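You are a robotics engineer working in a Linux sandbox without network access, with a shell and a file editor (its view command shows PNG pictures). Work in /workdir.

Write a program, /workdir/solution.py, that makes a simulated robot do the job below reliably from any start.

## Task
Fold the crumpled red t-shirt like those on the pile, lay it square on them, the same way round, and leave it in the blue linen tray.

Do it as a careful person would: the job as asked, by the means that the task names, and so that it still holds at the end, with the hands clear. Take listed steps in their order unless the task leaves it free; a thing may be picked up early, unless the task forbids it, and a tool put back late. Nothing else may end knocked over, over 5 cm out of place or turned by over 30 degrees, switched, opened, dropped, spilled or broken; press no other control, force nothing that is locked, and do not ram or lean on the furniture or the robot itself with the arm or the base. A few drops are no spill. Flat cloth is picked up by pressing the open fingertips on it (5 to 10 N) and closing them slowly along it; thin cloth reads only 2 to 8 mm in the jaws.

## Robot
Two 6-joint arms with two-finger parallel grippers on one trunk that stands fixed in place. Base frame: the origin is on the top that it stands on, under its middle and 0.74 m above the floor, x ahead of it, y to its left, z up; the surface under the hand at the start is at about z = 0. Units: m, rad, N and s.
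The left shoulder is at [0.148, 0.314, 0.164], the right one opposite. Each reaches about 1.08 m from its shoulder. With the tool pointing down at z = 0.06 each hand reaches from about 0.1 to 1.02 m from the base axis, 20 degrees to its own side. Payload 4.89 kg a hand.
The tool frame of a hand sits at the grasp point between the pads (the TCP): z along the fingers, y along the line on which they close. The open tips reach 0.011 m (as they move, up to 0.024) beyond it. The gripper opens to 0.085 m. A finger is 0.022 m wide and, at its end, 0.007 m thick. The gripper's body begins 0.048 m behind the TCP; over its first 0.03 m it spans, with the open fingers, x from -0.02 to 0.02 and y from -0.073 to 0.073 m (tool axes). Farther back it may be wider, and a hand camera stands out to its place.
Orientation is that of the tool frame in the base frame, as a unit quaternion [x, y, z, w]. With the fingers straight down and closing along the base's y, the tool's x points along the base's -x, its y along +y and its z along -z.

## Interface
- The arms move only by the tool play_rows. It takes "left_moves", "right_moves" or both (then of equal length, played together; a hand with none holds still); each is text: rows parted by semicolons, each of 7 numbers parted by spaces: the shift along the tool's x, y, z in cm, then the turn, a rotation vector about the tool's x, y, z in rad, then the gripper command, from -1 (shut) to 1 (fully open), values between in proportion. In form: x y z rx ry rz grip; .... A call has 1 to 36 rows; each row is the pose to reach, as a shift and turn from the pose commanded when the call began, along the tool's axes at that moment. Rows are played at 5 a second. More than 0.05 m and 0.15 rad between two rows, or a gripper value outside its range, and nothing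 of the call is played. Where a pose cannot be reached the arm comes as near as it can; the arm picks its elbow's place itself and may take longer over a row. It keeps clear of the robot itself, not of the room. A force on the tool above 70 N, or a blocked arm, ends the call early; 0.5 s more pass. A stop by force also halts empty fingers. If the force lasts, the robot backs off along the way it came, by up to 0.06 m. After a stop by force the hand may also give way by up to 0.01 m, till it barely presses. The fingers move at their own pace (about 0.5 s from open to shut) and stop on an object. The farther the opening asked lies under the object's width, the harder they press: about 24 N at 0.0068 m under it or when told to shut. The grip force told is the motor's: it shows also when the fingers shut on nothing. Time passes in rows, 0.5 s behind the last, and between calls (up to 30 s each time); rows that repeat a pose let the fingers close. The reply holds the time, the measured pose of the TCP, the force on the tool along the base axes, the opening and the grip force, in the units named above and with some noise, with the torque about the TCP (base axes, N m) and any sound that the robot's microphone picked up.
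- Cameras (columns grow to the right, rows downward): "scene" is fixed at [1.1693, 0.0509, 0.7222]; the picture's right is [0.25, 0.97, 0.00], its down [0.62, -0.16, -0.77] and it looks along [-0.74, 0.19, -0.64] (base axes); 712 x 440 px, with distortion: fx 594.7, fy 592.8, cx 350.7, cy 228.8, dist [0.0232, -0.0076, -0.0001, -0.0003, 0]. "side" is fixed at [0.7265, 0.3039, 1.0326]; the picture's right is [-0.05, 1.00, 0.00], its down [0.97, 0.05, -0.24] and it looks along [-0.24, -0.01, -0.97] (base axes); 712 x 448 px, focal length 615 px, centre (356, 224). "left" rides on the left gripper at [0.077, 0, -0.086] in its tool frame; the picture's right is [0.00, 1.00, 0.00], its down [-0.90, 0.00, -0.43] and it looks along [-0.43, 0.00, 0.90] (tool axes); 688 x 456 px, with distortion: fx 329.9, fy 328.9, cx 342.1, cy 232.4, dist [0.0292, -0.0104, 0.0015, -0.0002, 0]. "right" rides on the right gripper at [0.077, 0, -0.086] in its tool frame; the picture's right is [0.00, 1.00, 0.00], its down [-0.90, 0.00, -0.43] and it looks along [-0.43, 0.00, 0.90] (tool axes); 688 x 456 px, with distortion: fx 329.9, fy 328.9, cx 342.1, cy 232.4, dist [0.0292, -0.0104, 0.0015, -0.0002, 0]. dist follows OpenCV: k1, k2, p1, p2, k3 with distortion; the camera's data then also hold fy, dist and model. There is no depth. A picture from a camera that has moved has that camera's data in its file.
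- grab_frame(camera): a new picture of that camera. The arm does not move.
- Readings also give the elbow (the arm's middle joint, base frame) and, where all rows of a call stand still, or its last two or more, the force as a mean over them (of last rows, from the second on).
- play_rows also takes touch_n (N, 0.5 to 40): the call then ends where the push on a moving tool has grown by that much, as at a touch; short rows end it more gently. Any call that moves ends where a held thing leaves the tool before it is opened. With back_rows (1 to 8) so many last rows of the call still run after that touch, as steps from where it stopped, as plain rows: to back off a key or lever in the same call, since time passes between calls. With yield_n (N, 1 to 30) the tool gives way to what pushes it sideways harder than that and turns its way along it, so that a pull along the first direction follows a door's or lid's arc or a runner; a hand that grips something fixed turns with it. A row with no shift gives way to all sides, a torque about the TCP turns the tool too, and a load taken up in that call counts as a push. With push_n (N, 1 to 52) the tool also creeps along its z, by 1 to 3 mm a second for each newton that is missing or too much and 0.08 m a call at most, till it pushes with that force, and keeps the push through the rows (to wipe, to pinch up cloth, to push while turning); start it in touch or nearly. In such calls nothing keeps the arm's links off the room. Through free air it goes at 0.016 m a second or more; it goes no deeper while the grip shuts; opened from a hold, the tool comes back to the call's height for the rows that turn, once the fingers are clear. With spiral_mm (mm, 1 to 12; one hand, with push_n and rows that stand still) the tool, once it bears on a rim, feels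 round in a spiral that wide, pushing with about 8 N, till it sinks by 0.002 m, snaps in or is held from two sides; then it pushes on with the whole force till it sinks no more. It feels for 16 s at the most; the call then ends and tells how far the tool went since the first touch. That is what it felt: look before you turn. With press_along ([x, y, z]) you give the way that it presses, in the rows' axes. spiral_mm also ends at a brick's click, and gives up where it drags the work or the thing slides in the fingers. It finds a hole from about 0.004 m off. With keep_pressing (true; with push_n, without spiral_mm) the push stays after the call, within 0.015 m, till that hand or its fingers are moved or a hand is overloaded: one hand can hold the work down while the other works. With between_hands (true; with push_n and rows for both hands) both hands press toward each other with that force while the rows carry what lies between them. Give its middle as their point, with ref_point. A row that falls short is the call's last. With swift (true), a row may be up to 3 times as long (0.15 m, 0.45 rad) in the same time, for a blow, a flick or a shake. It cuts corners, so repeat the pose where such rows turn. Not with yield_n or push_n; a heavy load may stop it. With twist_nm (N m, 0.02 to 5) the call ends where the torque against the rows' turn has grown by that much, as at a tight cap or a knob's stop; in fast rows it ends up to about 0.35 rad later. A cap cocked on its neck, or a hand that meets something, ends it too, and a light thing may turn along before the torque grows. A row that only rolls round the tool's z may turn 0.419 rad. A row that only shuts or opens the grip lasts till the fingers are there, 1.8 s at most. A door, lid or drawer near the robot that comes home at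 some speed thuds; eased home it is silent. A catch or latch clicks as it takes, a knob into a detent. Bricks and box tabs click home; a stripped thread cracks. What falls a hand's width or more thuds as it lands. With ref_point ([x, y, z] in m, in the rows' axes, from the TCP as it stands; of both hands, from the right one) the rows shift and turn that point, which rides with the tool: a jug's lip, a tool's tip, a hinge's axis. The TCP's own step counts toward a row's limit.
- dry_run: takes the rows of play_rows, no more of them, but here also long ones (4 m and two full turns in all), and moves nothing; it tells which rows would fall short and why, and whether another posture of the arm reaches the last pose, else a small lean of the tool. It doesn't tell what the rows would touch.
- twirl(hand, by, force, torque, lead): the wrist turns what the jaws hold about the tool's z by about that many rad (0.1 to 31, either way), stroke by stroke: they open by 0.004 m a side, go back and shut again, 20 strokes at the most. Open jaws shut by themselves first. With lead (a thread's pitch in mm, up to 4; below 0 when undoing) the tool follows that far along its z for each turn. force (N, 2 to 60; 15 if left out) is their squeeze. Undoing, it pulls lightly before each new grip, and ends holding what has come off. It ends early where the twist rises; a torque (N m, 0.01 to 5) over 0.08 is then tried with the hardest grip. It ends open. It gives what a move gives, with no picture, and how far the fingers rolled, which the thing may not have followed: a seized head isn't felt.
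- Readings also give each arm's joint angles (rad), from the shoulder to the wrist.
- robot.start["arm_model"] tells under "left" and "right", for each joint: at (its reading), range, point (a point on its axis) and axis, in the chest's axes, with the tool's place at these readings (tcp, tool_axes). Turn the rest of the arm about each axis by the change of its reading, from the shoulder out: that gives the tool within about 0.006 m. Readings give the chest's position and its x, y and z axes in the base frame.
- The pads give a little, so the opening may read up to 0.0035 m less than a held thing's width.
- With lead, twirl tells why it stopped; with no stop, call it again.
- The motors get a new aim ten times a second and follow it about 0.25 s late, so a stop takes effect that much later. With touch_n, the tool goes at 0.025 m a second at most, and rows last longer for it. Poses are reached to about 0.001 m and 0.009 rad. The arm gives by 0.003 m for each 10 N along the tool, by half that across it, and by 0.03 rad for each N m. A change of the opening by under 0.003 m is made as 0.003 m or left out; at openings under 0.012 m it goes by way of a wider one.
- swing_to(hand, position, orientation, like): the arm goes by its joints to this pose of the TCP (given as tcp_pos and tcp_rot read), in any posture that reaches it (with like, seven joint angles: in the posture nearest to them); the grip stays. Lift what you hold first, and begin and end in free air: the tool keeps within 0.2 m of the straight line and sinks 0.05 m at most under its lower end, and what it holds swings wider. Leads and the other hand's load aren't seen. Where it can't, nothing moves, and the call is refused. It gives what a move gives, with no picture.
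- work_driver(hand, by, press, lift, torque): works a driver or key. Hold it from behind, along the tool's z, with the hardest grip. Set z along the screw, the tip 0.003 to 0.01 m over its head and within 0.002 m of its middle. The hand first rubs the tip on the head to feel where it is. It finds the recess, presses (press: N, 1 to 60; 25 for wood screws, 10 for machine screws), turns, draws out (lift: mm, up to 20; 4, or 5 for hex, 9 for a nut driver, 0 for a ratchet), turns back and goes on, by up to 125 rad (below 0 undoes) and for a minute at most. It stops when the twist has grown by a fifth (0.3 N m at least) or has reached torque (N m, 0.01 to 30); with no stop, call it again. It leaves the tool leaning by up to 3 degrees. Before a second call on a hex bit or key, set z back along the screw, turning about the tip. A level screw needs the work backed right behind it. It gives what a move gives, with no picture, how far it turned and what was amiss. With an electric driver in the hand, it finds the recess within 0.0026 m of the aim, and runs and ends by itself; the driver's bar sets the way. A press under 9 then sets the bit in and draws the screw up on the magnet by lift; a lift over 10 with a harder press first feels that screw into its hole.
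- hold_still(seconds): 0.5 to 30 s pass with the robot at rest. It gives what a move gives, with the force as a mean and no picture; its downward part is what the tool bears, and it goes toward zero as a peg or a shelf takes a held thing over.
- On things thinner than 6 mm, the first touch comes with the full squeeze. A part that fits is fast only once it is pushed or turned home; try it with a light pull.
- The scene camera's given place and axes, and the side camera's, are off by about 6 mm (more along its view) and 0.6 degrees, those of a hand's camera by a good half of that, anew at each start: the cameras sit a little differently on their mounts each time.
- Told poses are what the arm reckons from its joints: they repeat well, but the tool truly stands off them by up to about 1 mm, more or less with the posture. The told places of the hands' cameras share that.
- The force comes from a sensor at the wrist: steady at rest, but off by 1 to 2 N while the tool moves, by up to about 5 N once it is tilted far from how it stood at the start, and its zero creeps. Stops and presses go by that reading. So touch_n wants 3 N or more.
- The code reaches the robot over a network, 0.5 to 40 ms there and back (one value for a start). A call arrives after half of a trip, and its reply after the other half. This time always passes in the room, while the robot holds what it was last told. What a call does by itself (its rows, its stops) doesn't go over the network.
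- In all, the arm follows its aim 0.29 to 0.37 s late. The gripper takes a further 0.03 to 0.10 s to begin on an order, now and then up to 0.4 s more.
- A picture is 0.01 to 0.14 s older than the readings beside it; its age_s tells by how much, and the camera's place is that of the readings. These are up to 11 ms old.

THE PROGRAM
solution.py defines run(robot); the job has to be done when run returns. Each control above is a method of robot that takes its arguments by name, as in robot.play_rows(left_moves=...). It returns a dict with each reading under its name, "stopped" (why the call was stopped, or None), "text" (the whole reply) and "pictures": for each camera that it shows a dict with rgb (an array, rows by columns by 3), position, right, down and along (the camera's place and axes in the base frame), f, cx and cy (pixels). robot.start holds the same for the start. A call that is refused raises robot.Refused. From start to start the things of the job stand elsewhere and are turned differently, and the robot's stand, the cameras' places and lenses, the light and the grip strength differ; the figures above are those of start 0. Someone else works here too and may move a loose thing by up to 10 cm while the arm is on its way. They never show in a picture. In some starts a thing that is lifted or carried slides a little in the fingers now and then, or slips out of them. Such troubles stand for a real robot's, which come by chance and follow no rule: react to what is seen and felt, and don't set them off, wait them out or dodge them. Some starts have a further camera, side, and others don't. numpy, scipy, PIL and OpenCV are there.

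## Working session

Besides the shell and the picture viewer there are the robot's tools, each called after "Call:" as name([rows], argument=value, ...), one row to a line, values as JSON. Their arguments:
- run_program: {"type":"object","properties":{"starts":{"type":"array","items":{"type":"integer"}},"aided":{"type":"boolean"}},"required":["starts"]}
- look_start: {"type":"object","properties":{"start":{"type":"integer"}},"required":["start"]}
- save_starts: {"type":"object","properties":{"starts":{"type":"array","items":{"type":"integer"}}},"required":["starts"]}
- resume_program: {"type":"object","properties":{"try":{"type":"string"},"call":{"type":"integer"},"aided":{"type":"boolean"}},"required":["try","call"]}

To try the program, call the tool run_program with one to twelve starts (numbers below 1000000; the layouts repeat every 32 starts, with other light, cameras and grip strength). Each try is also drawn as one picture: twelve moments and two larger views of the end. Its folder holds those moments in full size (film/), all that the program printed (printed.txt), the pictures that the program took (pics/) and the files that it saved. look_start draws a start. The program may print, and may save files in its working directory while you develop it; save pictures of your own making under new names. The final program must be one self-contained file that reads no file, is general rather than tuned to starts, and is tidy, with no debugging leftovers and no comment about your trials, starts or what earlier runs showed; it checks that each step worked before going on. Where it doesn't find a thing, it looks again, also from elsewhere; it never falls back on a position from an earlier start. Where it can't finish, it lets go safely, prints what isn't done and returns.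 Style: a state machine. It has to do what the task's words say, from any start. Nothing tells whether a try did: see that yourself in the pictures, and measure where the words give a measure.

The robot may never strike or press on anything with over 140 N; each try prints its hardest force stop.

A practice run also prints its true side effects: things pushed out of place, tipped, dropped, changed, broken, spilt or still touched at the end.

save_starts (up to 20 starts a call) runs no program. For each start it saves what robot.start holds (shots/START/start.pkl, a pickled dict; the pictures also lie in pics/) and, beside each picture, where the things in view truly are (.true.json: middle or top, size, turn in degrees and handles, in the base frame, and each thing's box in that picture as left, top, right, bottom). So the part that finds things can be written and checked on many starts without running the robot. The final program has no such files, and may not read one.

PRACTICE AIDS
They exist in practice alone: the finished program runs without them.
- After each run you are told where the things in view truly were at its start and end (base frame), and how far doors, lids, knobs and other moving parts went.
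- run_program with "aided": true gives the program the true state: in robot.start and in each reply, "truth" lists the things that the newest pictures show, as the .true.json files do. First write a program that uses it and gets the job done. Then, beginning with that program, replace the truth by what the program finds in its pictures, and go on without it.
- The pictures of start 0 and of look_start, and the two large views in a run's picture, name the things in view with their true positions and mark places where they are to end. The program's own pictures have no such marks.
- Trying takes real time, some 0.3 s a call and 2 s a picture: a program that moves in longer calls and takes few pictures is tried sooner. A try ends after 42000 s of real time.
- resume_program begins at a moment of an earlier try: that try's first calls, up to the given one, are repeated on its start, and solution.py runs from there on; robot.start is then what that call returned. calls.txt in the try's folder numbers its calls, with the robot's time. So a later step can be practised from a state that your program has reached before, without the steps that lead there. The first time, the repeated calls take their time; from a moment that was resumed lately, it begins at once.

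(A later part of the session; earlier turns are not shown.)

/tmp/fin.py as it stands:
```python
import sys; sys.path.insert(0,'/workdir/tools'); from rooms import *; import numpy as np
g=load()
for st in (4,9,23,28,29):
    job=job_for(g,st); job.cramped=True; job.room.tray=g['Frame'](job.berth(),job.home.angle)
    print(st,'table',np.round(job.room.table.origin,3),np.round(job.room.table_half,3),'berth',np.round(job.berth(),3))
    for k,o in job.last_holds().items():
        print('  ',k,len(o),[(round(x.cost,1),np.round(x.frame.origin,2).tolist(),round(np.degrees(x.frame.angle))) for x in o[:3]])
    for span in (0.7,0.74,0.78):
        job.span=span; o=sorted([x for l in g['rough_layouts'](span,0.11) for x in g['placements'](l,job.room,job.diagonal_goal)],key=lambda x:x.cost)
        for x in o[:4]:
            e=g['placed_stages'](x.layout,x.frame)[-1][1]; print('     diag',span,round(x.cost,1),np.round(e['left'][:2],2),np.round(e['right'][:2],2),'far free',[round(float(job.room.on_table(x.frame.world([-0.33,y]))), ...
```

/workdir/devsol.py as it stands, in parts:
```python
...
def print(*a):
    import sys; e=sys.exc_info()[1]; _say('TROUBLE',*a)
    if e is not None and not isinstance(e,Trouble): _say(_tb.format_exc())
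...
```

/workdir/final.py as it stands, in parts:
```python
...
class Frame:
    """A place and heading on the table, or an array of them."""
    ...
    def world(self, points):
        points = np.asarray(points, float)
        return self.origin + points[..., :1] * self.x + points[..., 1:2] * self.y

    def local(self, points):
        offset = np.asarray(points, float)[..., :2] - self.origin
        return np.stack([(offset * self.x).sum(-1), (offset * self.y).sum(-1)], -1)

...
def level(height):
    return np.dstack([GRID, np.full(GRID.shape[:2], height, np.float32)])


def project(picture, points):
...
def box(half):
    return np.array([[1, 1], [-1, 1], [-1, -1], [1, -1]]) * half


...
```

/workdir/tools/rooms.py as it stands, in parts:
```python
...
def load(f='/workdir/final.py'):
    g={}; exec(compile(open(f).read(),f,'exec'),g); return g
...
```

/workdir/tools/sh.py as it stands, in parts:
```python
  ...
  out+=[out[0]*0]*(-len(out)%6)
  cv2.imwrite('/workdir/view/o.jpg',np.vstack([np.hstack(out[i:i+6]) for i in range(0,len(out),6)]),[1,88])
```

Call:
run_program(starts=[96,100,103,104,107,117,118,122,123,127])

```text
start 96: the program ran to its end; ended at 252 s after 98 calls; force stops 0; side effects: none; picture: runs/020_start96/film.png
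truly, at the start (base frame, m): blue linen tray inside top [0.546, 0.483, 0.004], turned 86.0 degrees; red staff t-shirt middle [0.56, 0.015, 0.039], its own corners (two of the hem, then the upper outer ends) [[0.689, -0.015, 0.002], [0.608, 0.001, 0.002], [0.565, 0.084, 0.001], [0.653, -0.097, 0.001]], the middle of its top edge [0.439, 0.011, 0.002], 14% lying open; folded staff t-shirt middle [0.548, 0.479, 0.033], turned 87.0 degrees; burger press plunger middle [0.44, 0.82, 0.302], slid to -0.0 (shut 0.0, open 0.085); folded staff t-shirt middle [0.54, 0.488, 0.013], turned 85.0 degrees; blue linen tray middle [0.546, 0.483, 0.005], turned 86.0 degrees; salad spinner lid middle [0.155, 0.855, 0.255], turned to -0.0 degrees (shut 0.0, open 105.0); salad spinner basket middle [0.15, 0.855, 0.169], turned to -0.0 degrees (shut 0.0, open 360.0); salad spinner middle [0.141, 0.855, 0.187], turned 90.0 degrees; mince ball middle [0.465, 0.989, 0.153], turned 90.0 degrees
truly, at the end (base frame, m): blue linen tray inside top [0.536, 0.48, 0.004], turned 87.0 degrees; red staff t-shirt middle [0.575, 0.47, 0.054], its own corners (two of the hem, then the upper outer ends) [[0.433, 0.409, 0.045], [0.439, 0.553, 0.048], [0.536, 0.404, 0.065], [0.544, 0.519, 0.044]], the middle of its top edge [0.385, 0.471, 0.045], 30% lying open; burger press plunger middle [0.44, 0.82, 0.302], slid to -0.0 (shut 0.0, open 0.085); folded staff t-shirt middle [0.538, 0.481, 0.033], turned 88.0 degrees
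truly, parts that move: burger press plunger slides from 0 (shut) to 85 (open) mm: -0 at the start, -0 to -0 on the way, -0 at the end; salad spinner lid turns from 0 (shut) to 105 (open) degrees: -0 at the start, -0 to -0 on the way, -0 at the end; salad spinner basket turns from 0 (shut) to 360 (open) degrees: -0 at the start, -0 to -0 on the way, -0 at the end; towel drawer slides from 0 (shut) to 352 (open) mm: 0 at the start, 0 to 0 on the way, 0 at the end
the shirt lies folded on the pile

start 100: the program ran to its end; ended at 767 s after 323 calls; force stops 0; side effects: none; picture: runs/020_start100/film.png
truly, at the start (base frame, m): blue linen tray inside top [0.529, 0.297, 0.004], turned 49.0 degrees; red staff t-shirt middle [0.259, -0.034, 0.039], its own corners (two of the hem, then the upper outer ends) [[0.274, -0.166, 0.002], [0.262, -0.084, 0.002], [0.326, -0.017, 0.001], [0.184, -0.159, 0.001]], the middle of its top edge [0.216, 0.079, 0.002], 14% lying open; burger press plunger middle [0.714, 0.587, 0.302], slid to -0.0 (shut 0.0, open 0.085); folded staff t-shirt middle [0.528, 0.293, 0.033], turned 50.0 degrees; salad spinner lid middle [0.538, 0.813, 0.255], turned to -0.0 degrees (shut 0.0, open 105.0); folded staff t-shirt middle [0.522, 0.297, 0.013], turned 48.0 degrees; blue linen tray middle [0.529, 0.297, 0.005], turned 49.0 degrees; salad spinner crank middle [0.572, 0.855, 0.306], turned to -0.0 degrees (shut 0.0, open 360.0); salad spinner basket middle [0.534, 0.817, 0.169], turned to -0.0 degrees (shut 0.0, open 360.0); salad spinner middle [0.528, 0.823, 0.187], turned 45.0 degrees; mince ball middle [0.851, 0.689, 0.153], turned 45.0 degrees; side plate middle [0.856, 0.721, 0.134], turned 45.0 degrees
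truly, at the end (base frame, m): blue linen tray inside top [0.527, 0.295, 0.004], turned 45.0 degrees; red staff t-shirt middle [0.532, 0.281, 0.056], its own corners (two of the hem, then the upper outer ends) [[0.414, 0.365, 0.048], [0.494, 0.432, 0.051], [0.497, 0.285, 0.044], [0.413, 0.265, 0.064]], the middle of its top edge [0.41, 0.414, 0.045], 29% lying open; burger press plunger middle [0.714, 0.587, 0.302], slid to -0.0 (shut 0.0, open 0.085); folded staff t-shirt middle [0.522, 0.295, 0.033], turned 46.0 degrees
truly, parts that move: burger press plunger slides from 0 (shut) to 85 (open) mm: -0 at the start, -0 to -0 on the way, -0 at the end; salad spinner lid turns from 0 (shut) to 105 (open) degrees: -0 at the start, -0 to -0 on the way, -0 at the end; salad spinner crank turns from 0 (shut) to 360 (open) degrees: -0 at the start, -0 to -0 on the way, -0 at the end; salad spinner basket turns from 0 (shut) to 360 (open) degrees: -0 at the start, -0 to -0 on the way, -0 at the end; fork drawer slides from 0 (shut) to 352 (open) mm: 0 at the start, 0 to 0 on the way, 0 at the end; towel drawer slides from 0 (shut) to 352 (open) mm: 0 at the start, 0 to 0 on the way, 0 at the end
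check: it is rumpled
not done: the shirt lies on the pile, but it is rumpled

start 103: the program ran to its end; ended at 274 s after 100 calls; force stops 0; side effects: none; picture: runs/020_start103/film.png
truly, at the start (base frame, m): blue linen tray inside top [0.55, 0.488, 0.004], turned 88.0 degrees; red staff t-shirt middle [0.637, 0.125, 0.039], its own corners (two of the hem, then the upper outer ends) [[0.757, 0.069, 0.002], [0.681, 0.102, 0.002], [0.657, 0.192, 0.001], [0.704, -0.003, 0.001]], the middle of its top edge [0.518, 0.147, 0.002], 14% lying open; burger press plunger middle [0.44, 0.82, 0.302], slid to -0.0 (shut 0.0, open 0.085); folded staff t-shirt middle [0.552, 0.485, 0.033], turned 89.0 degrees; folded staff t-shirt middle [0.544, 0.491, 0.013], turned 87.0 degrees; blue linen tray middle [0.55, 0.488, 0.005], turned 88.0 degrees; salad spinner lid middle [0.155, 0.855, 0.255], turned to -0.0 degrees (shut 0.0, open 105.0)
truly, at the end (base frame, m): blue linen tray inside top [0.546, 0.485, 0.004], turned 88.0 degrees; red staff t-shirt middle [0.57, 0.501, 0.055], its own corners (two of the hem, then the upper outer ends) [[0.424, 0.415, 0.049], [0.462, 0.572, 0.052], [0.514, 0.456, 0.053], [0.519, 0.557, 0.044]], the middle of its top edge [0.381, 0.493, 0.045], 29% lying open; burger press plunger middle [0.44, 0.82, 0.302], slid to -0.0 (shut 0.0, open 0.085); folded staff t-shirt middle [0.548, 0.487, 0.033], turned 89.0 degrees
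truly, parts that move: burger press plunger slides from 0 (shut) to 85 (open) mm: -0 at the start, -0 to -0 on the way, -0 at the end; salad spinner lid turns from 0 (shut) to 105 (open) degrees: -0 at the start, -0 to -0 on the way, -0 at the end
the shirt lies folded on the pile

start 104: the program ran to its end; ended at 214 s after 82 calls; force stops 0; side effects: none; picture: runs/020_start104/film.png
truly, at the start (base frame, m): blue linen tray inside top [0.53, 0.544, 0.004], turned 90.0 degrees; red staff t-shirt middle [0.631, 0.158, 0.039], its own corners (two of the hem, then the upper outer ends) [[0.728, 0.067, 0.002], [0.666, 0.121, 0.002], [0.671, 0.215, 0.001], [0.655, 0.014, 0.001]], the middle of its top edge [0.524, 0.215, 0.002], 14% lying open; folded staff t-shirt middle [0.531, 0.54, 0.033], turned 91.0 degrees; folded staff t-shirt middle [0.524, 0.543, 0.013], turned 90.0 degrees; blue linen tray middle [0.53, 0.544, 0.005], turned 90.0 degrees; burger press plunger middle [0.44, 0.87, 0.302], slid to -0.0 (shut 0.0, open 0.085)
truly, at the end (base frame, m): blue linen tray inside top [0.53, 0.54, 0.004], turned 91.0 degrees; red staff t-shirt middle [0.554, 0.533, 0.056], its own corners (two of the hem, then the upper outer ends) [[0.406, 0.495, 0.045], [0.417, 0.612, 0.051], [0.501, 0.454, 0.067], [0.514, 0.587, 0.044]], the middle of its top edge [0.377, 0.528, 0.045], 28% lying open
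truly, parts that move: burger press plunger slides from 0 (shut) to 85 (open) mm: -0 at the start, -0 to -0 on the way, -0 at the end; towel drawer slides from 0 (shut) to 352 (open) mm: 0 at the start, 0 to 0 on the way, 0 at the end
the shirt lies folded on the pile

start 107: the program ran to its end; ended at 1092 s after 361 calls; force stops 0; side effects: none; picture: runs/020_start107/film.png
truly, at the start (base frame, m): blue linen tray inside top [0.635, 0.391, 0.004], turned 92.0 degrees; red staff t-shirt middle [0.701, 0.014, 0.039], its own corners (two of the hem, then the upper outer ends) [[0.814, -0.057, 0.002], [0.742, -0.015, 0.002], [0.729, 0.077, 0.001], [0.753, -0.122, 0.001]], the middle of its top edge [0.586, 0.05, 0.002], 14% lying open; folded staff t-shirt middle [0.636, 0.387, 0.033], turned 93.0 degrees; folded staff t-shirt middle [0.629, 0.388, 0.013], turned 92.0 degrees; blue linen tray middle [0.635, 0.391, 0.005], turned 92.0 degrees; burger press plunger middle [0.49, 0.72, 0.302], slid to -0.0 (shut 0.0, open 0.085)
truly, at the end (base frame, m): blue linen tray inside top [0.634, 0.387, 0.004], turned 92.0 degrees; red staff t-shirt middle [0.191, -0.152, 0.011], its own corners (two of the hem, then the upper outer ends) [[-0.022, -0.143, 0.014], [0.225, -0.324, 0.023], [0.113, -0.164, 0.017], [0.116, -0.19, 0.006]], the middle of its top edge [0.122, -0.332, 0.002], 34% lying open; burger press plunger middle [0.49, 0.72, 0.302], slid to -0.0 (shut 0.0, open 0.085); salad spinner lid middle [0.205, 0.755, 0.255], turned to -0.0 degrees (shut 0.0, open 105.0)
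truly, parts that move: burger press plunger slides from 0 (shut) to 85 (open) mm: -0 at the start, -0 to -0 on the way, -0 at the end; salad spinner lid turns from 0 (shut) to 105 (open) degrees: -0 at the start, -0 to -0 on the way, -0 at the end; fork drawer slides from 0 (shut) to 352 (open) mm: 0 at the start, 0 to 0 on the way, 0 at the end; towel drawer slides from 0 (shut) to 352 (open) mm: 0 at the start, 0 to 0 on the way, 0 at the end
check: it is rumpled
draw_flat: an arm fell short
take_far_end: the cloth slipped out of the right hand
fetch_tray: the arms cannot take the shirt to the pile
not done: the shirt is not folded on the pile

start 117: the program ran to its end; ended at 216 s after 91 calls; force stops 0; side effects: none; picture: runs/020_start117/film.png
truly, at the start (base frame, m): blue linen tray inside top [0.628, 0.381, 0.004], turned 92.0 degrees; red staff t-shirt middle [0.656, -0.06, 0.039], its own corners (two of the hem, then the upper outer ends) [[0.774, -0.119, 0.002], [0.699, -0.084, 0.002], [0.677, 0.006, 0.001], [0.72, -0.19, 0.001]], the middle of its top edge [0.537, -0.035, 0.002], 14% lying open; burger press plunger middle [0.49, 0.72, 0.302], slid to -0.0 (shut 0.0, open 0.085); folded staff t-shirt middle [0.629, 0.377, 0.033], turned 93.0 degrees; folded staff t-shirt middle [0.622, 0.379, 0.013], turned 91.0 degrees; blue linen tray middle [0.628, 0.381, 0.005], turned 92.0 degrees; salad spinner lid middle [0.205, 0.755, 0.255], turned to -0.0 degrees (shut 0.0, open 105.0); salad spinner basket middle [0.2, 0.755, 0.169], turned to -0.0 degrees (shut 0.0, open 360.0); mince ball middle [0.515, 0.889, 0.153], turned 90.0 degrees; salad spinner middle [0.191, 0.755, 0.187], turned 90.0 degrees
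truly, at the end (base frame, m): blue linen tray inside top [0.625, 0.376, 0.004], turned 92.0 degrees; red staff t-shirt middle [0.662, 0.365, 0.054], its own corners (two of the hem, then the upper outer ends) [[0.527, 0.29, 0.045], [0.53, 0.418, 0.052], [0.611, 0.302, 0.055], [0.648, 0.403, 0.044]], the middle of its top edge [0.473, 0.343, 0.045], 30% lying open; burger press plunger middle [0.49, 0.72, 0.302], slid to -0.0 (shut 0.0, open 0.085); salad spinner lid middle [0.205, 0.755, 0.255], turned to -0.0 degrees (shut 0.0, open 105.0)
truly, parts that move: burger press plunger slides from 0 (shut) to 85 (open) mm: -0 at the start, -0 to -0 on the way, -0 at the end; salad spinner lid turns from 0 (shut) to 105 (open) degrees: -0 at the start, -0 to -0 on the way, -0 at the end; salad spinner basket turns from 0 (shut) to 360 (open) degrees: -0 at the start, -0 to -0 on the way, -0 at the end; towel drawer slides from 0 (shut) to 352 (open) mm: 0 at the start, 0 to 0 on the way, 0 at the end
the shirt lies folded on the pile

start 118: the program ran to its end; ended at 238 s after 88 calls; force stops 0; side effects: none; picture: runs/020_start118/film.png
truly, at the start (base frame, m): blue linen tray inside top [0.608, 0.384, 0.004], turned 92.0 degrees; red staff t-shirt middle [0.64, -0.015, 0.039], its own corners (two of the hem, then the upper outer ends) [[0.769, -0.046, 0.002], [0.688, -0.029, 0.002], [0.646, 0.054, 0.001], [0.732, -0.128, 0.001]], the middle of its top edge [0.519, -0.018, 0.002], 14% lying open; burger press plunger middle [0.49, 0.72, 0.302], slid to -0.0 (shut 0.0, open 0.085); folded staff t-shirt middle [0.609, 0.38, 0.033], turned 93.0 degrees; folded staff t-shirt middle [0.602, 0.382, 0.013], turned 91.0 degrees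; blue linen tray middle [0.608, 0.384, 0.005], turned 92.0 degrees; salad spinner lid middle [0.205, 0.755, 0.255], turned to -0.0 degrees (shut 0.0, open 105.0)
truly, at the end (base frame, m): blue linen tray inside top [0.601, 0.377, 0.004], turned 92.0 degrees; red staff t-shirt middle [0.626, 0.375, 0.056], its own corners (two of the hem, then the upper outer ends) [[0.493, 0.297, 0.049], [0.486, 0.458, 0.048], [0.597, 0.292, 0.06], [0.575, 0.398, 0.044]], the middle of its top edge [0.473, 0.379, 0.045], 28% lying open; burger press plunger middle [0.49, 0.72, 0.302], slid to -0.0 (shut 0.0, open 0.085); salad spinner lid middle [0.205, 0.755, 0.255], turned to -0.0 degrees (shut 0.0, open 105.0)
truly, parts that move: burger press plunger slides from 0 (shut) to 85 (open) mm: -0 at the start, -0 to -0 on the way, -0 at the end; salad spinner lid turns from 0 (shut) to 105 (open) degrees: -0 at the start, -0 to -0 on the way, -0 at the end; fork drawer slides from 0 (shut) to 352 (open) mm: 0 at the start, 0 to 0 on the way, 0 at the end; towel drawer slides from 0 (shut) to 352 (open) mm: 0 at the start, 0 to 0 on the way, 0 at the end
the shirt lies folded on the pile

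start 122: the program ran to its end; ended at 316 s after 100 calls; force stops 0; side effects: none; picture: runs/020_start122/film.png
truly, at the start (base frame, m): blue linen tray inside top [0.627, 0.531, 0.004], turned 94.0 degrees; red staff t-shirt middle [0.675, 0.138, 0.039], its own corners (two of the hem, then the upper outer ends) [[0.806, 0.114, 0.002], [0.724, 0.126, 0.002], [0.678, 0.207, 0.001], [0.773, 0.03, 0.001]], the middle of its top edge [0.555, 0.129, 0.002], 14% lying open; folded staff t-shirt middle [0.629, 0.528, 0.033], turned 95.0 degrees; folded staff t-shirt middle [0.622, 0.527, 0.013], turned 94.0 degrees; blue linen tray middle [0.627, 0.531, 0.005], turned 94.0 degrees; burger press plunger middle [0.49, 0.87, 0.302], slid to -0.0 (shut 0.0, open 0.085)
truly, at the end (base frame, m): blue linen tray inside top [0.619, 0.527, 0.004], turned 95.0 degrees; red staff t-shirt middle [0.651, 0.52, 0.054], its own corners (two of the hem, then the upper outer ends) [[0.52, 0.463, 0.045], [0.489, 0.594, 0.047], [0.618, 0.46, 0.055], [0.607, 0.563, 0.044]], the middle of its top edge [0.472, 0.504, 0.045], 29% lying open
truly, parts that move: burger press plunger slides from 0 (shut) to 85 (open) mm: -0 at the start, -0 to -0 on the way, -0 at the end; fork drawer slides from 0 (shut) to 352 (open) mm: 0 at the start, 0 to 0 on the way, 0 at the end; towel drawer slides from 0 (shut) to 352 (open) mm: 0 at the start, 0 to 0 on the way, 0 at the end
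the shirt lies folded on the pile

start 123: the program ran to its end; ended at 200 s after 79 calls; force stops 0; side effects: none; picture: runs/020_start123/film.png
truly, at the start (base frame, m): blue linen tray inside top [0.596, 0.442, 0.004], turned 91.0 degrees; red staff t-shirt middle [0.591, 0.036, 0.039], its own corners (two of the hem, then the upper outer ends) [[0.693, -0.048, 0.002], [0.628, 0.002, 0.002], [0.626, 0.096, 0.001], [0.624, -0.105, 0.001]], the middle of its top edge [0.48, 0.087, 0.002], 14% lying open; folded staff t-shirt middle [0.598, 0.438, 0.033], turned 92.0 degrees; folded staff t-shirt middle [0.591, 0.441, 0.013], turned 90.0 degrees; blue linen tray middle [0.596, 0.442, 0.005], turned 91.0 degrees; burger press plunger middle [0.44, 0.77, 0.302], slid to -0.0 (shut 0.0, open 0.085)
truly, at the end (base frame, m): blue linen tray inside top [0.594, 0.437, 0.004], turned 91.0 degrees; red staff t-shirt middle [0.611, 0.437, 0.055], its own corners (two of the hem, then the upper outer ends) [[0.489, 0.365, 0.051], [0.487, 0.496, 0.049], [0.562, 0.364, 0.057], [0.555, 0.492, 0.044]], the middle of its top edge [0.422, 0.433, 0.045], 29% lying open; burger press plunger middle [0.44, 0.77, 0.302], slid to -0.0 (shut 0.0, open 0.085)
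truly, parts that move: burger press plunger slides from 0 (shut) to 85 (open) mm: -0 at the start, -0 to -0 on the way, -0 at the end; towel drawer slides from 0 (shut) to 352 (open) mm: 0 at the start, 0 to 0 on the way, 0 at the end
the shirt lies folded on the pile

start 127: the program ran to its end; ended at 974 s after 356 calls; force stops 0; side effects: none; picture: runs/020_start127/film.png
truly, at the start (base frame, m): blue linen tray inside top [0.631, 0.492, 0.004], turned 90.0 degrees; red staff t-shirt middle [0.637, 0.103, 0.039], its own corners (two of the hem, then the upper outer ends) [[0.728, 0.007, 0.002], [0.669, 0.065, 0.002], [0.68, 0.157, 0.001], [0.652, -0.041, 0.001]], the middle of its top edge [0.534, 0.167, 0.002], 14% lying open; folded staff t-shirt middle [0.632, 0.488, 0.033], turned 91.0 degrees; folded staff t-shirt middle [0.624, 0.492, 0.013], turned 90.0 degrees; blue linen tray middle [0.631, 0.492, 0.005], turned 90.0 degrees; burger press plunger middle [0.49, 0.82, 0.302], slid to -0.0 (shut 0.0, open 0.085)
truly, at the end (base frame, m): blue linen tray inside top [0.631, 0.487, 0.004], turned 89.0 degrees; red staff t-shirt middle [0.652, 0.475, 0.055], its own corners (two of the hem, then the upper outer ends) [[0.522, 0.42, 0.051], [0.526, 0.552, 0.052], [0.58, 0.418, 0.067], [0.596, 0.521, 0.045]], the middle of its top edge [0.47, 0.48, 0.045], 30% lying open; burger press plunger middle [0.49, 0.82, 0.302], slid to -0.0 (shut 0.0, open 0.085)
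truly, parts that move: burger press plunger slides from 0 (shut) to 85 (open) mm: -0 at the start, -0 to -0 on the way, -0 at the end; fork drawer slides from 0 (shut) to 352 (open) mm: 0 at the start, 0 to 0 on the way, 0 at the end; towel drawer slides from 0 (shut) to 352 (open) mm: 0 at the start, 0 to 0 on the way, 0 at the end
check: it sticks out
take_far_end: the cloth slipped out of the right hand
the shirt lies folded on the pile
```

```bash
cd /workdir; for s in 96 100 103 104 107 117 118 122 123 127; do r=runs/020_start$s; echo $s $(ls -l --time-style=+%H:%M $r/printed.txt | awk '{print $6}') $(ls $r/pics/*.png | wc -l) $(ls -lt --time-style=+%H:%M $r/pics | sed -n 2p | awk '{print $6,$7}'); done; ls runs/020_start96 runs/020_start96/pics | tr '\n' ' '; cat runs/020_start96/pics/0[0-9][0-9]_left.json | tail -1 | cut -c1-600; cat tools/fin.py | cut -c1-240
```

```text
96 10:15 34 00:00 000_left.json
100 13:59 99 00:00 000_left.json
103 10:27 35 00:00 000_left.json
104 09:56 31 00:00 000_left.json
107 15:41 95 00:00 000_left.json
117 10:00 33 00:00 000_left.json
118 10:10 31 00:00 000_left.json
122 10:44 35 00:00 000_left.json
123 09:54 29 00:00 000_left.json
127 14:47 96 00:00 000_left.json
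runs/020_start96: calls.txt film film.png pics printed.txt solution.py  runs/020_start96/pics: 000_left.json 000_left.png 000_right.json 000_right.png 000_scene.json 000_scene.png 000_side.json 000_side.png 002_left.json 002_left.png 003_right.json 003_right.png 006_left.json 006_left.png 007_right.json 007_right.png 009_left.json 009_left.png 010_right.json 010_right.png 012_left.json 012_left.png 015_left.json 015_left.png 016_right.json 016_right.png 024_right.json 024_right.png 034_left.json 034_left.png 047_left.json 047_left.png 048_right.json 048_right.png 059_left.json 059_left.png 060_right.json 060_right.png 068_left.json 068_left.png 069_right.json 069_right.png 077_left.json 077_left.png 078_right.json 078_right.png 081_left.json 081_left.png 083_left.json 083_left.png 089_left.json 089_left.png 098_left.json 098_left.png 099_right.json 099_right.png 101_left.json 101_left.png 104_left.json 104_left.png 109_right.json 109_right.png 115_left.json 115_left.png 118_left.json 118_left.png 123_left.json 123_left.png {"position": [0.3774, 0.5685, 0.3332], "right": [0.0005, 1.0, 0.0029], "down": [0.9021, -0.0017, 0.4314], "along": [0.4314, 0.0024, -0.9021], "f": 329.9, "cx": 342.1, "cy": 232.4, "fy": 328.9, "dist": [0.0292, -0.0104, 0.0015, -0.0002, 0], "model": "radial", "age_s": 0.036}{"position": [0.4491, 0.2899, 0.7199], "right": [1.0, -0.0001, 0.0024], "down": [-0.0006, -0.9752, 0.2213], "along": [0.0023, -0.2213, -0.9752], "f": 329.9, "cx": 342.1, "cy": 232.4, "fy": 328.9, "dist": [0.0292, -0.0104, 0.0015, -0.0002, 0], "model": "radial", "age_s": 0.047}{"position": [0.4512, 0.2904, 0.7202], "right": [
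# fin.py run:neckx,necky:trayx,trayy,deg ... : last view from above, in the true tray's frame, with the true neck
import sys,glob,re,numpy as np,cv2
sys.path.insert(0,'/workdir'); sys.path.insert(0,'/workdir/tools'); import final as F; from pk import top
out=[]
for a in sys.argv[1:]:
    run,n,t=a.split(':'); n=eval(n); t=eval(t); fr=F.Frame(t[:2],np.radians(t[2]-90))
    fs=sorted(glob.glob(run+'/r*_survey0.jpg'))[-1:]+sorted(glob.glob(run+'/r*.jpg'))[-1:]
    o=top(fs[:1],fr,0.043,0.0007)+top(fs[1:],fr,0.05,0.0007); p=fr.local(np.array(n))
    cv2.circle(o[1],(int((0.21-p[1])/0.0007),int((0.25-p[0])/0.0007)),4,(0,255,0),-1); out.append(np.hstack(o))
cv2.imwrite('view/o.jpg',np.vstack(out),[1,88])
```

```bash
cd /workdir; cat > tools/fin2.py <<'E'
# last look at the pile of clean runs, in the true tray's frame, with the true neck and the pile's true outline
import sys,glob,json,numpy as np,cv2
sys.path.insert(0,'/workdir'); import final as F
T={96:((0.536,0.48,87),(0.385,0.471),(0.538,0.481,88)),100:((0.527,0.295,45),(0.41,0.414),(0.522,0.295,46)),103:((0.546,0.485,88),(0.381,0.493),(0.548,0.487,89)),
104:((0.53,0.54,91),(0.377,0.528),None),117:((0.625,0.376,92),(0.473,0.343),None),118:((0.601,0.377,92),(0.473,0.379),None),122:((0.619,0.527,95),(0.472,0.504),None),
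123:((0.594,0.437,91),(0.422,0.433),None),127:((0.631,0.487,89),(0.47,0.48),None)}
res=0.0009; out=[]
for s in map(int,sys.argv[1:]):
    tray,neck,pile=T[s]; tf=F.Frame(tray[:2],np.radians(tray[2]-90))
    pf=F.Frame(pile[:2],np.radians(pile[2]-90)) if pile else F.Frame(tf.world([0.002,0.002]),tf.angle+np.radians(1))
    f=sorted(glob.glob(f'/workdir/runs/020_start{s}/pics/*_left.png'))[-1]; pic=json.load(open(f[:-4]+'.json')); im=cv2.imread(f)
    half=(0.25,0.21); x,y=np.meshgrid(np.arange(half[0],-half[0],-res),np.arange(half[1],-half[1],-res),indexing='ij')
    px,_=F.project(pic,np.dstack([pf.world(np.stack([x,y],-1)),np.full(x.shape,0.055)]).astype(np.float32))
    o=cv2.remap(im,px.astype(np.float32),None,cv2.INTER_CUBIC); o=(255*np.clip(o/np.percentile(o,97),0,1)**0.65).astype(np.uint8)
    to=lambda p:np.round(np.c_[(half[1]-p[:,1])/res,(half[0]-p[:,0])/res]).astype(np.int32)
    cv2.polylines(o,[to(F.PILE_OUTLINE)],True,(0,255,255),1); cv2.polylines(o,[to(F.box(F.PILE_HALF+0.015))],True,(0,255,0),1); cv2.polylines(o,[to(F.box(F.PILE_HALF-0.025))],True,(255,255,0),1)
    n=pf.local(np.array(neck)); cv2.circle(o,tuple(map(int,to(n[None])[0])),4,(0,255,0),-1); print(s,'neck in pile frame',n.round(3),'pile known' if pile else 'pile assumed',f[-12:])
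    cv2.putText(o,str(s),(4,20),0,0.7,(0,0,255),2); out.append(o)
out+=[out[0]*0]*(-len(out)%3)
cv2.imwrite('/workdir/view/o.jpg',np.vstack([np.hstack(out[i:i+3]) for i in range(0,len(out),3)]),[1,90])
E
python3 tools/fin2.py 96 103 104 117 118 122 123 127 100
```

```text
96 neck in pile frame [-0.153 -0.015] pile known 123_left.png
103 neck in pile frame [-0.167  0.003] pile known 126_left.png
104 neck in pile frame [-0.155 -0.009] pile assumed 104_left.png
117 neck in pile frame [-0.156 -0.027] pile assumed 115_left.png
118 neck in pile frame [-0.13   0.007] pile assumed 111_left.png
122 neck in pile frame [-0.151 -0.009] pile assumed 123_left.png
123 neck in pile frame [-0.174  0.   ] pile assumed 100_left.png
127 neck in pile frame [-0.163 -0.009] pile assumed 405_left.png
100 neck in pile frame [-0.163  0.008] pile known 367_left.png
```

View /workdir/view/o.jpg

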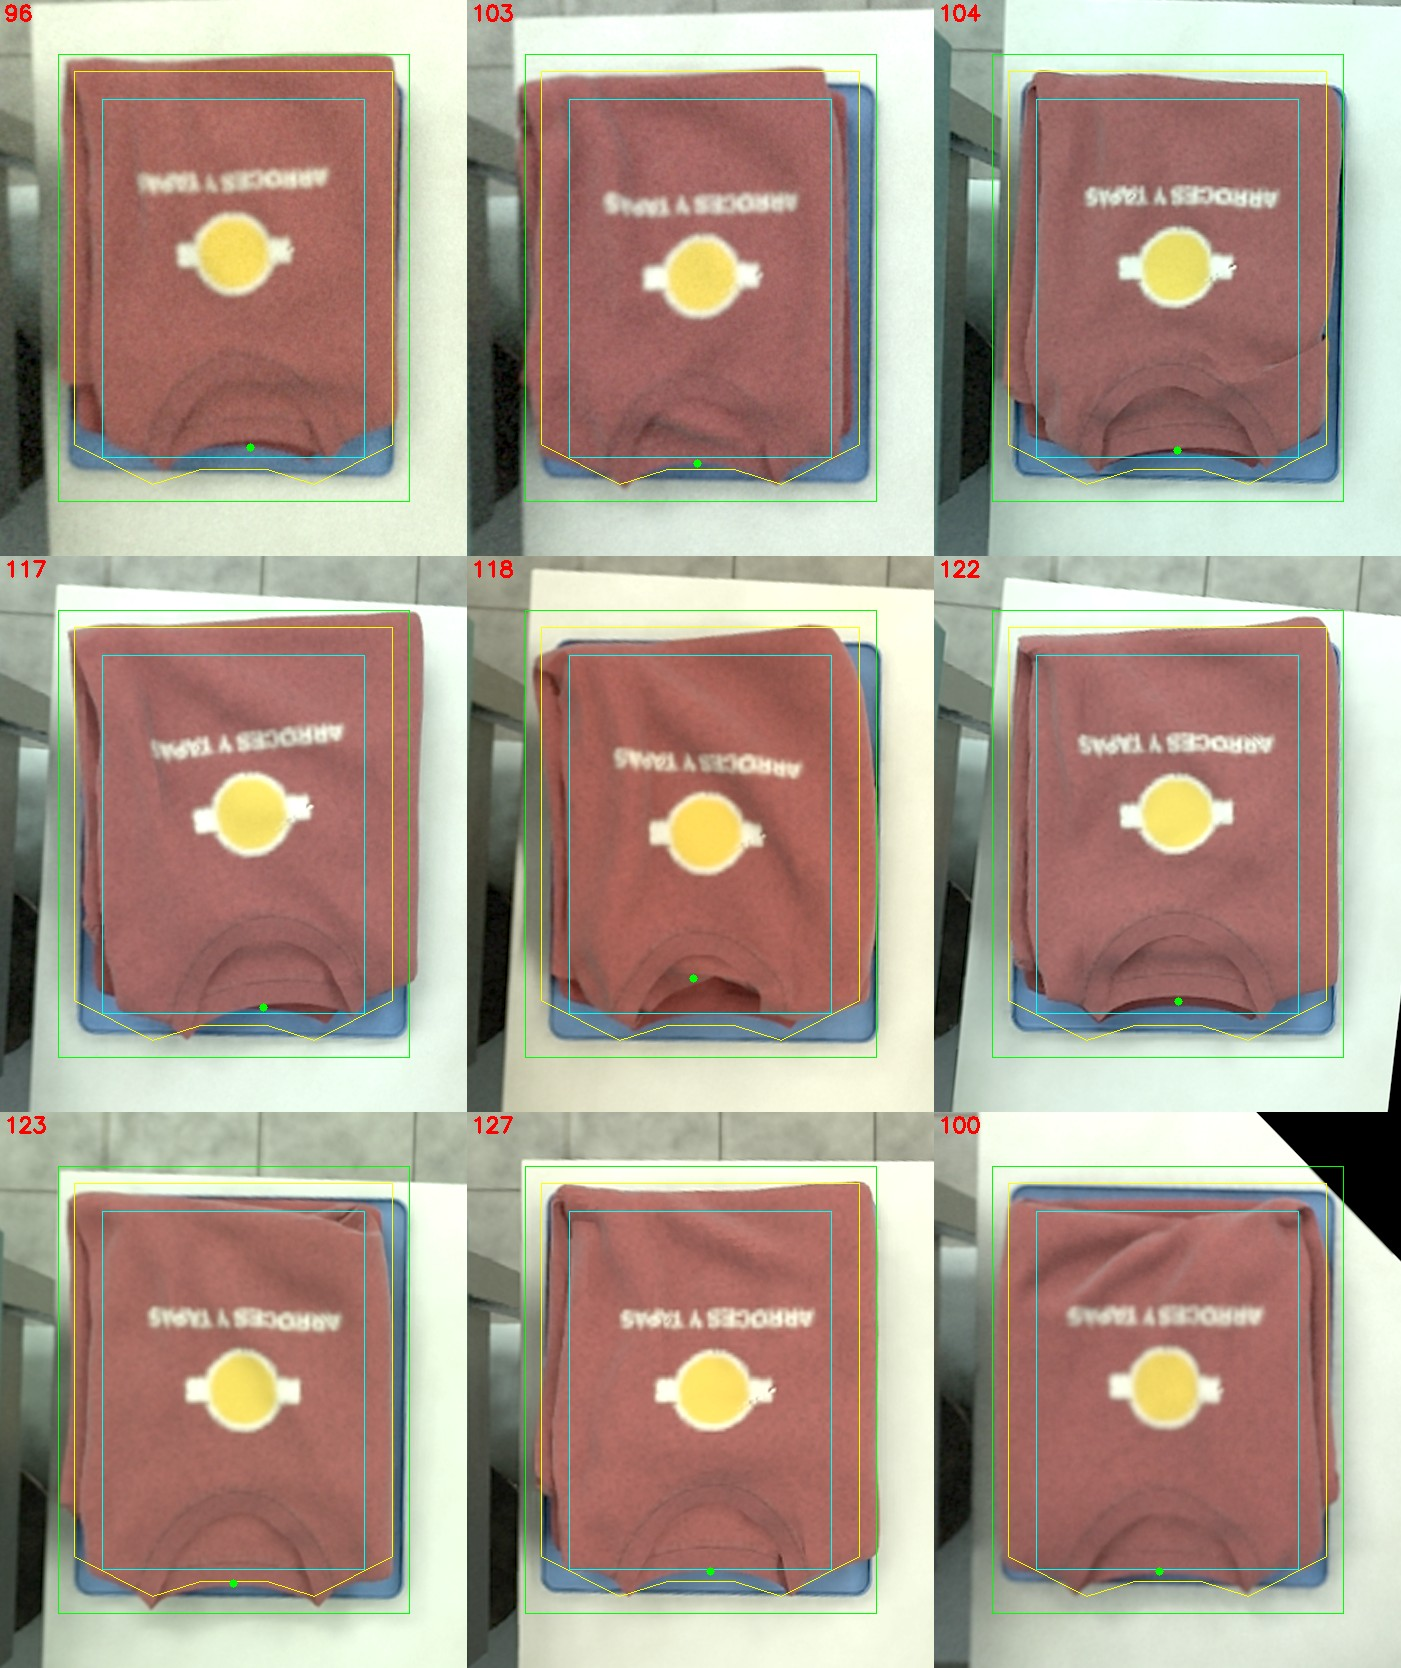

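```bash
cd /workdir; cat > tools/tops.py <<'E'
# tops.py run first last cols width: top views of a clean run's looks
import sys,glob,json,numpy as np,cv2
sys.path.insert(0,'/workdir'); import final as F
run,a,b,cols,w=sys.argv[1],*map(int,sys.argv[2:6])
fs=[f for f in sorted(glob.glob(run+'/pics/*.png')) if a<=int(f.split('/')[-1][:3])<=b and ('left' in f or 'right' in f)]
groups=[]
for f in fs:
    n=int(f.split('/')[-1][:3])
    if groups and n-groups[-1][-1][0]==1 and len(groups[-1])<2: groups[-1].append((n,f))
    else: groups.append([(n,f)])
out=[]; P=F.level(0.006)[150:520,110:640]
for g in groups:
    im=np.zeros(P.shape,np.float32); k=np.zeros(P.shape[:2],np.float32)
    for n,f in g:
        pic=json.load(open(f[:-4]+'.json')); rgb=cv2.imread(f).astype(np.float32); rgb/=np.percentile(rgb,90); clear=np.ones(rgb.shape[:2],np.float32); clear[350:]=0.002
        px,d=F.project(pic,P); px=px.astype(np.float32); c=cv2.remap(clear,px,None,1)*(d>0.05); im+=cv2.remap(rgb,px,None,1)*c[...,None]; k+=c
    im=(np.clip(im/np.maximum(k,1e-6)[...,None]*0.9,0,1)**0.7*255).astype(np.uint8)[::-1,::-1]; im=cv2.resize(im,(w,w*P.shape[0]//P.shape[1]),interpolation=cv2.INTER_AREA)
    cv2.putText(im,str(g[0][0]),(3,14),0,0.5,(255,80,0),2); out.append(im)
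out+=[out[0]*0]*(-len(out)%cols)
cv2.imwrite(sys.argv[6],np.vstack([np.hstack(out[i:i+cols]) for i in range(0,len(out),cols)]),[1,85])
E
python3 tools/tops.py runs/020_start107 14 999 7 260 view/a.jpg & python3 tools/tops.py runs/020_start127 14 999 7 260 view/b.jpg; wait
```

```text
(no output)
```

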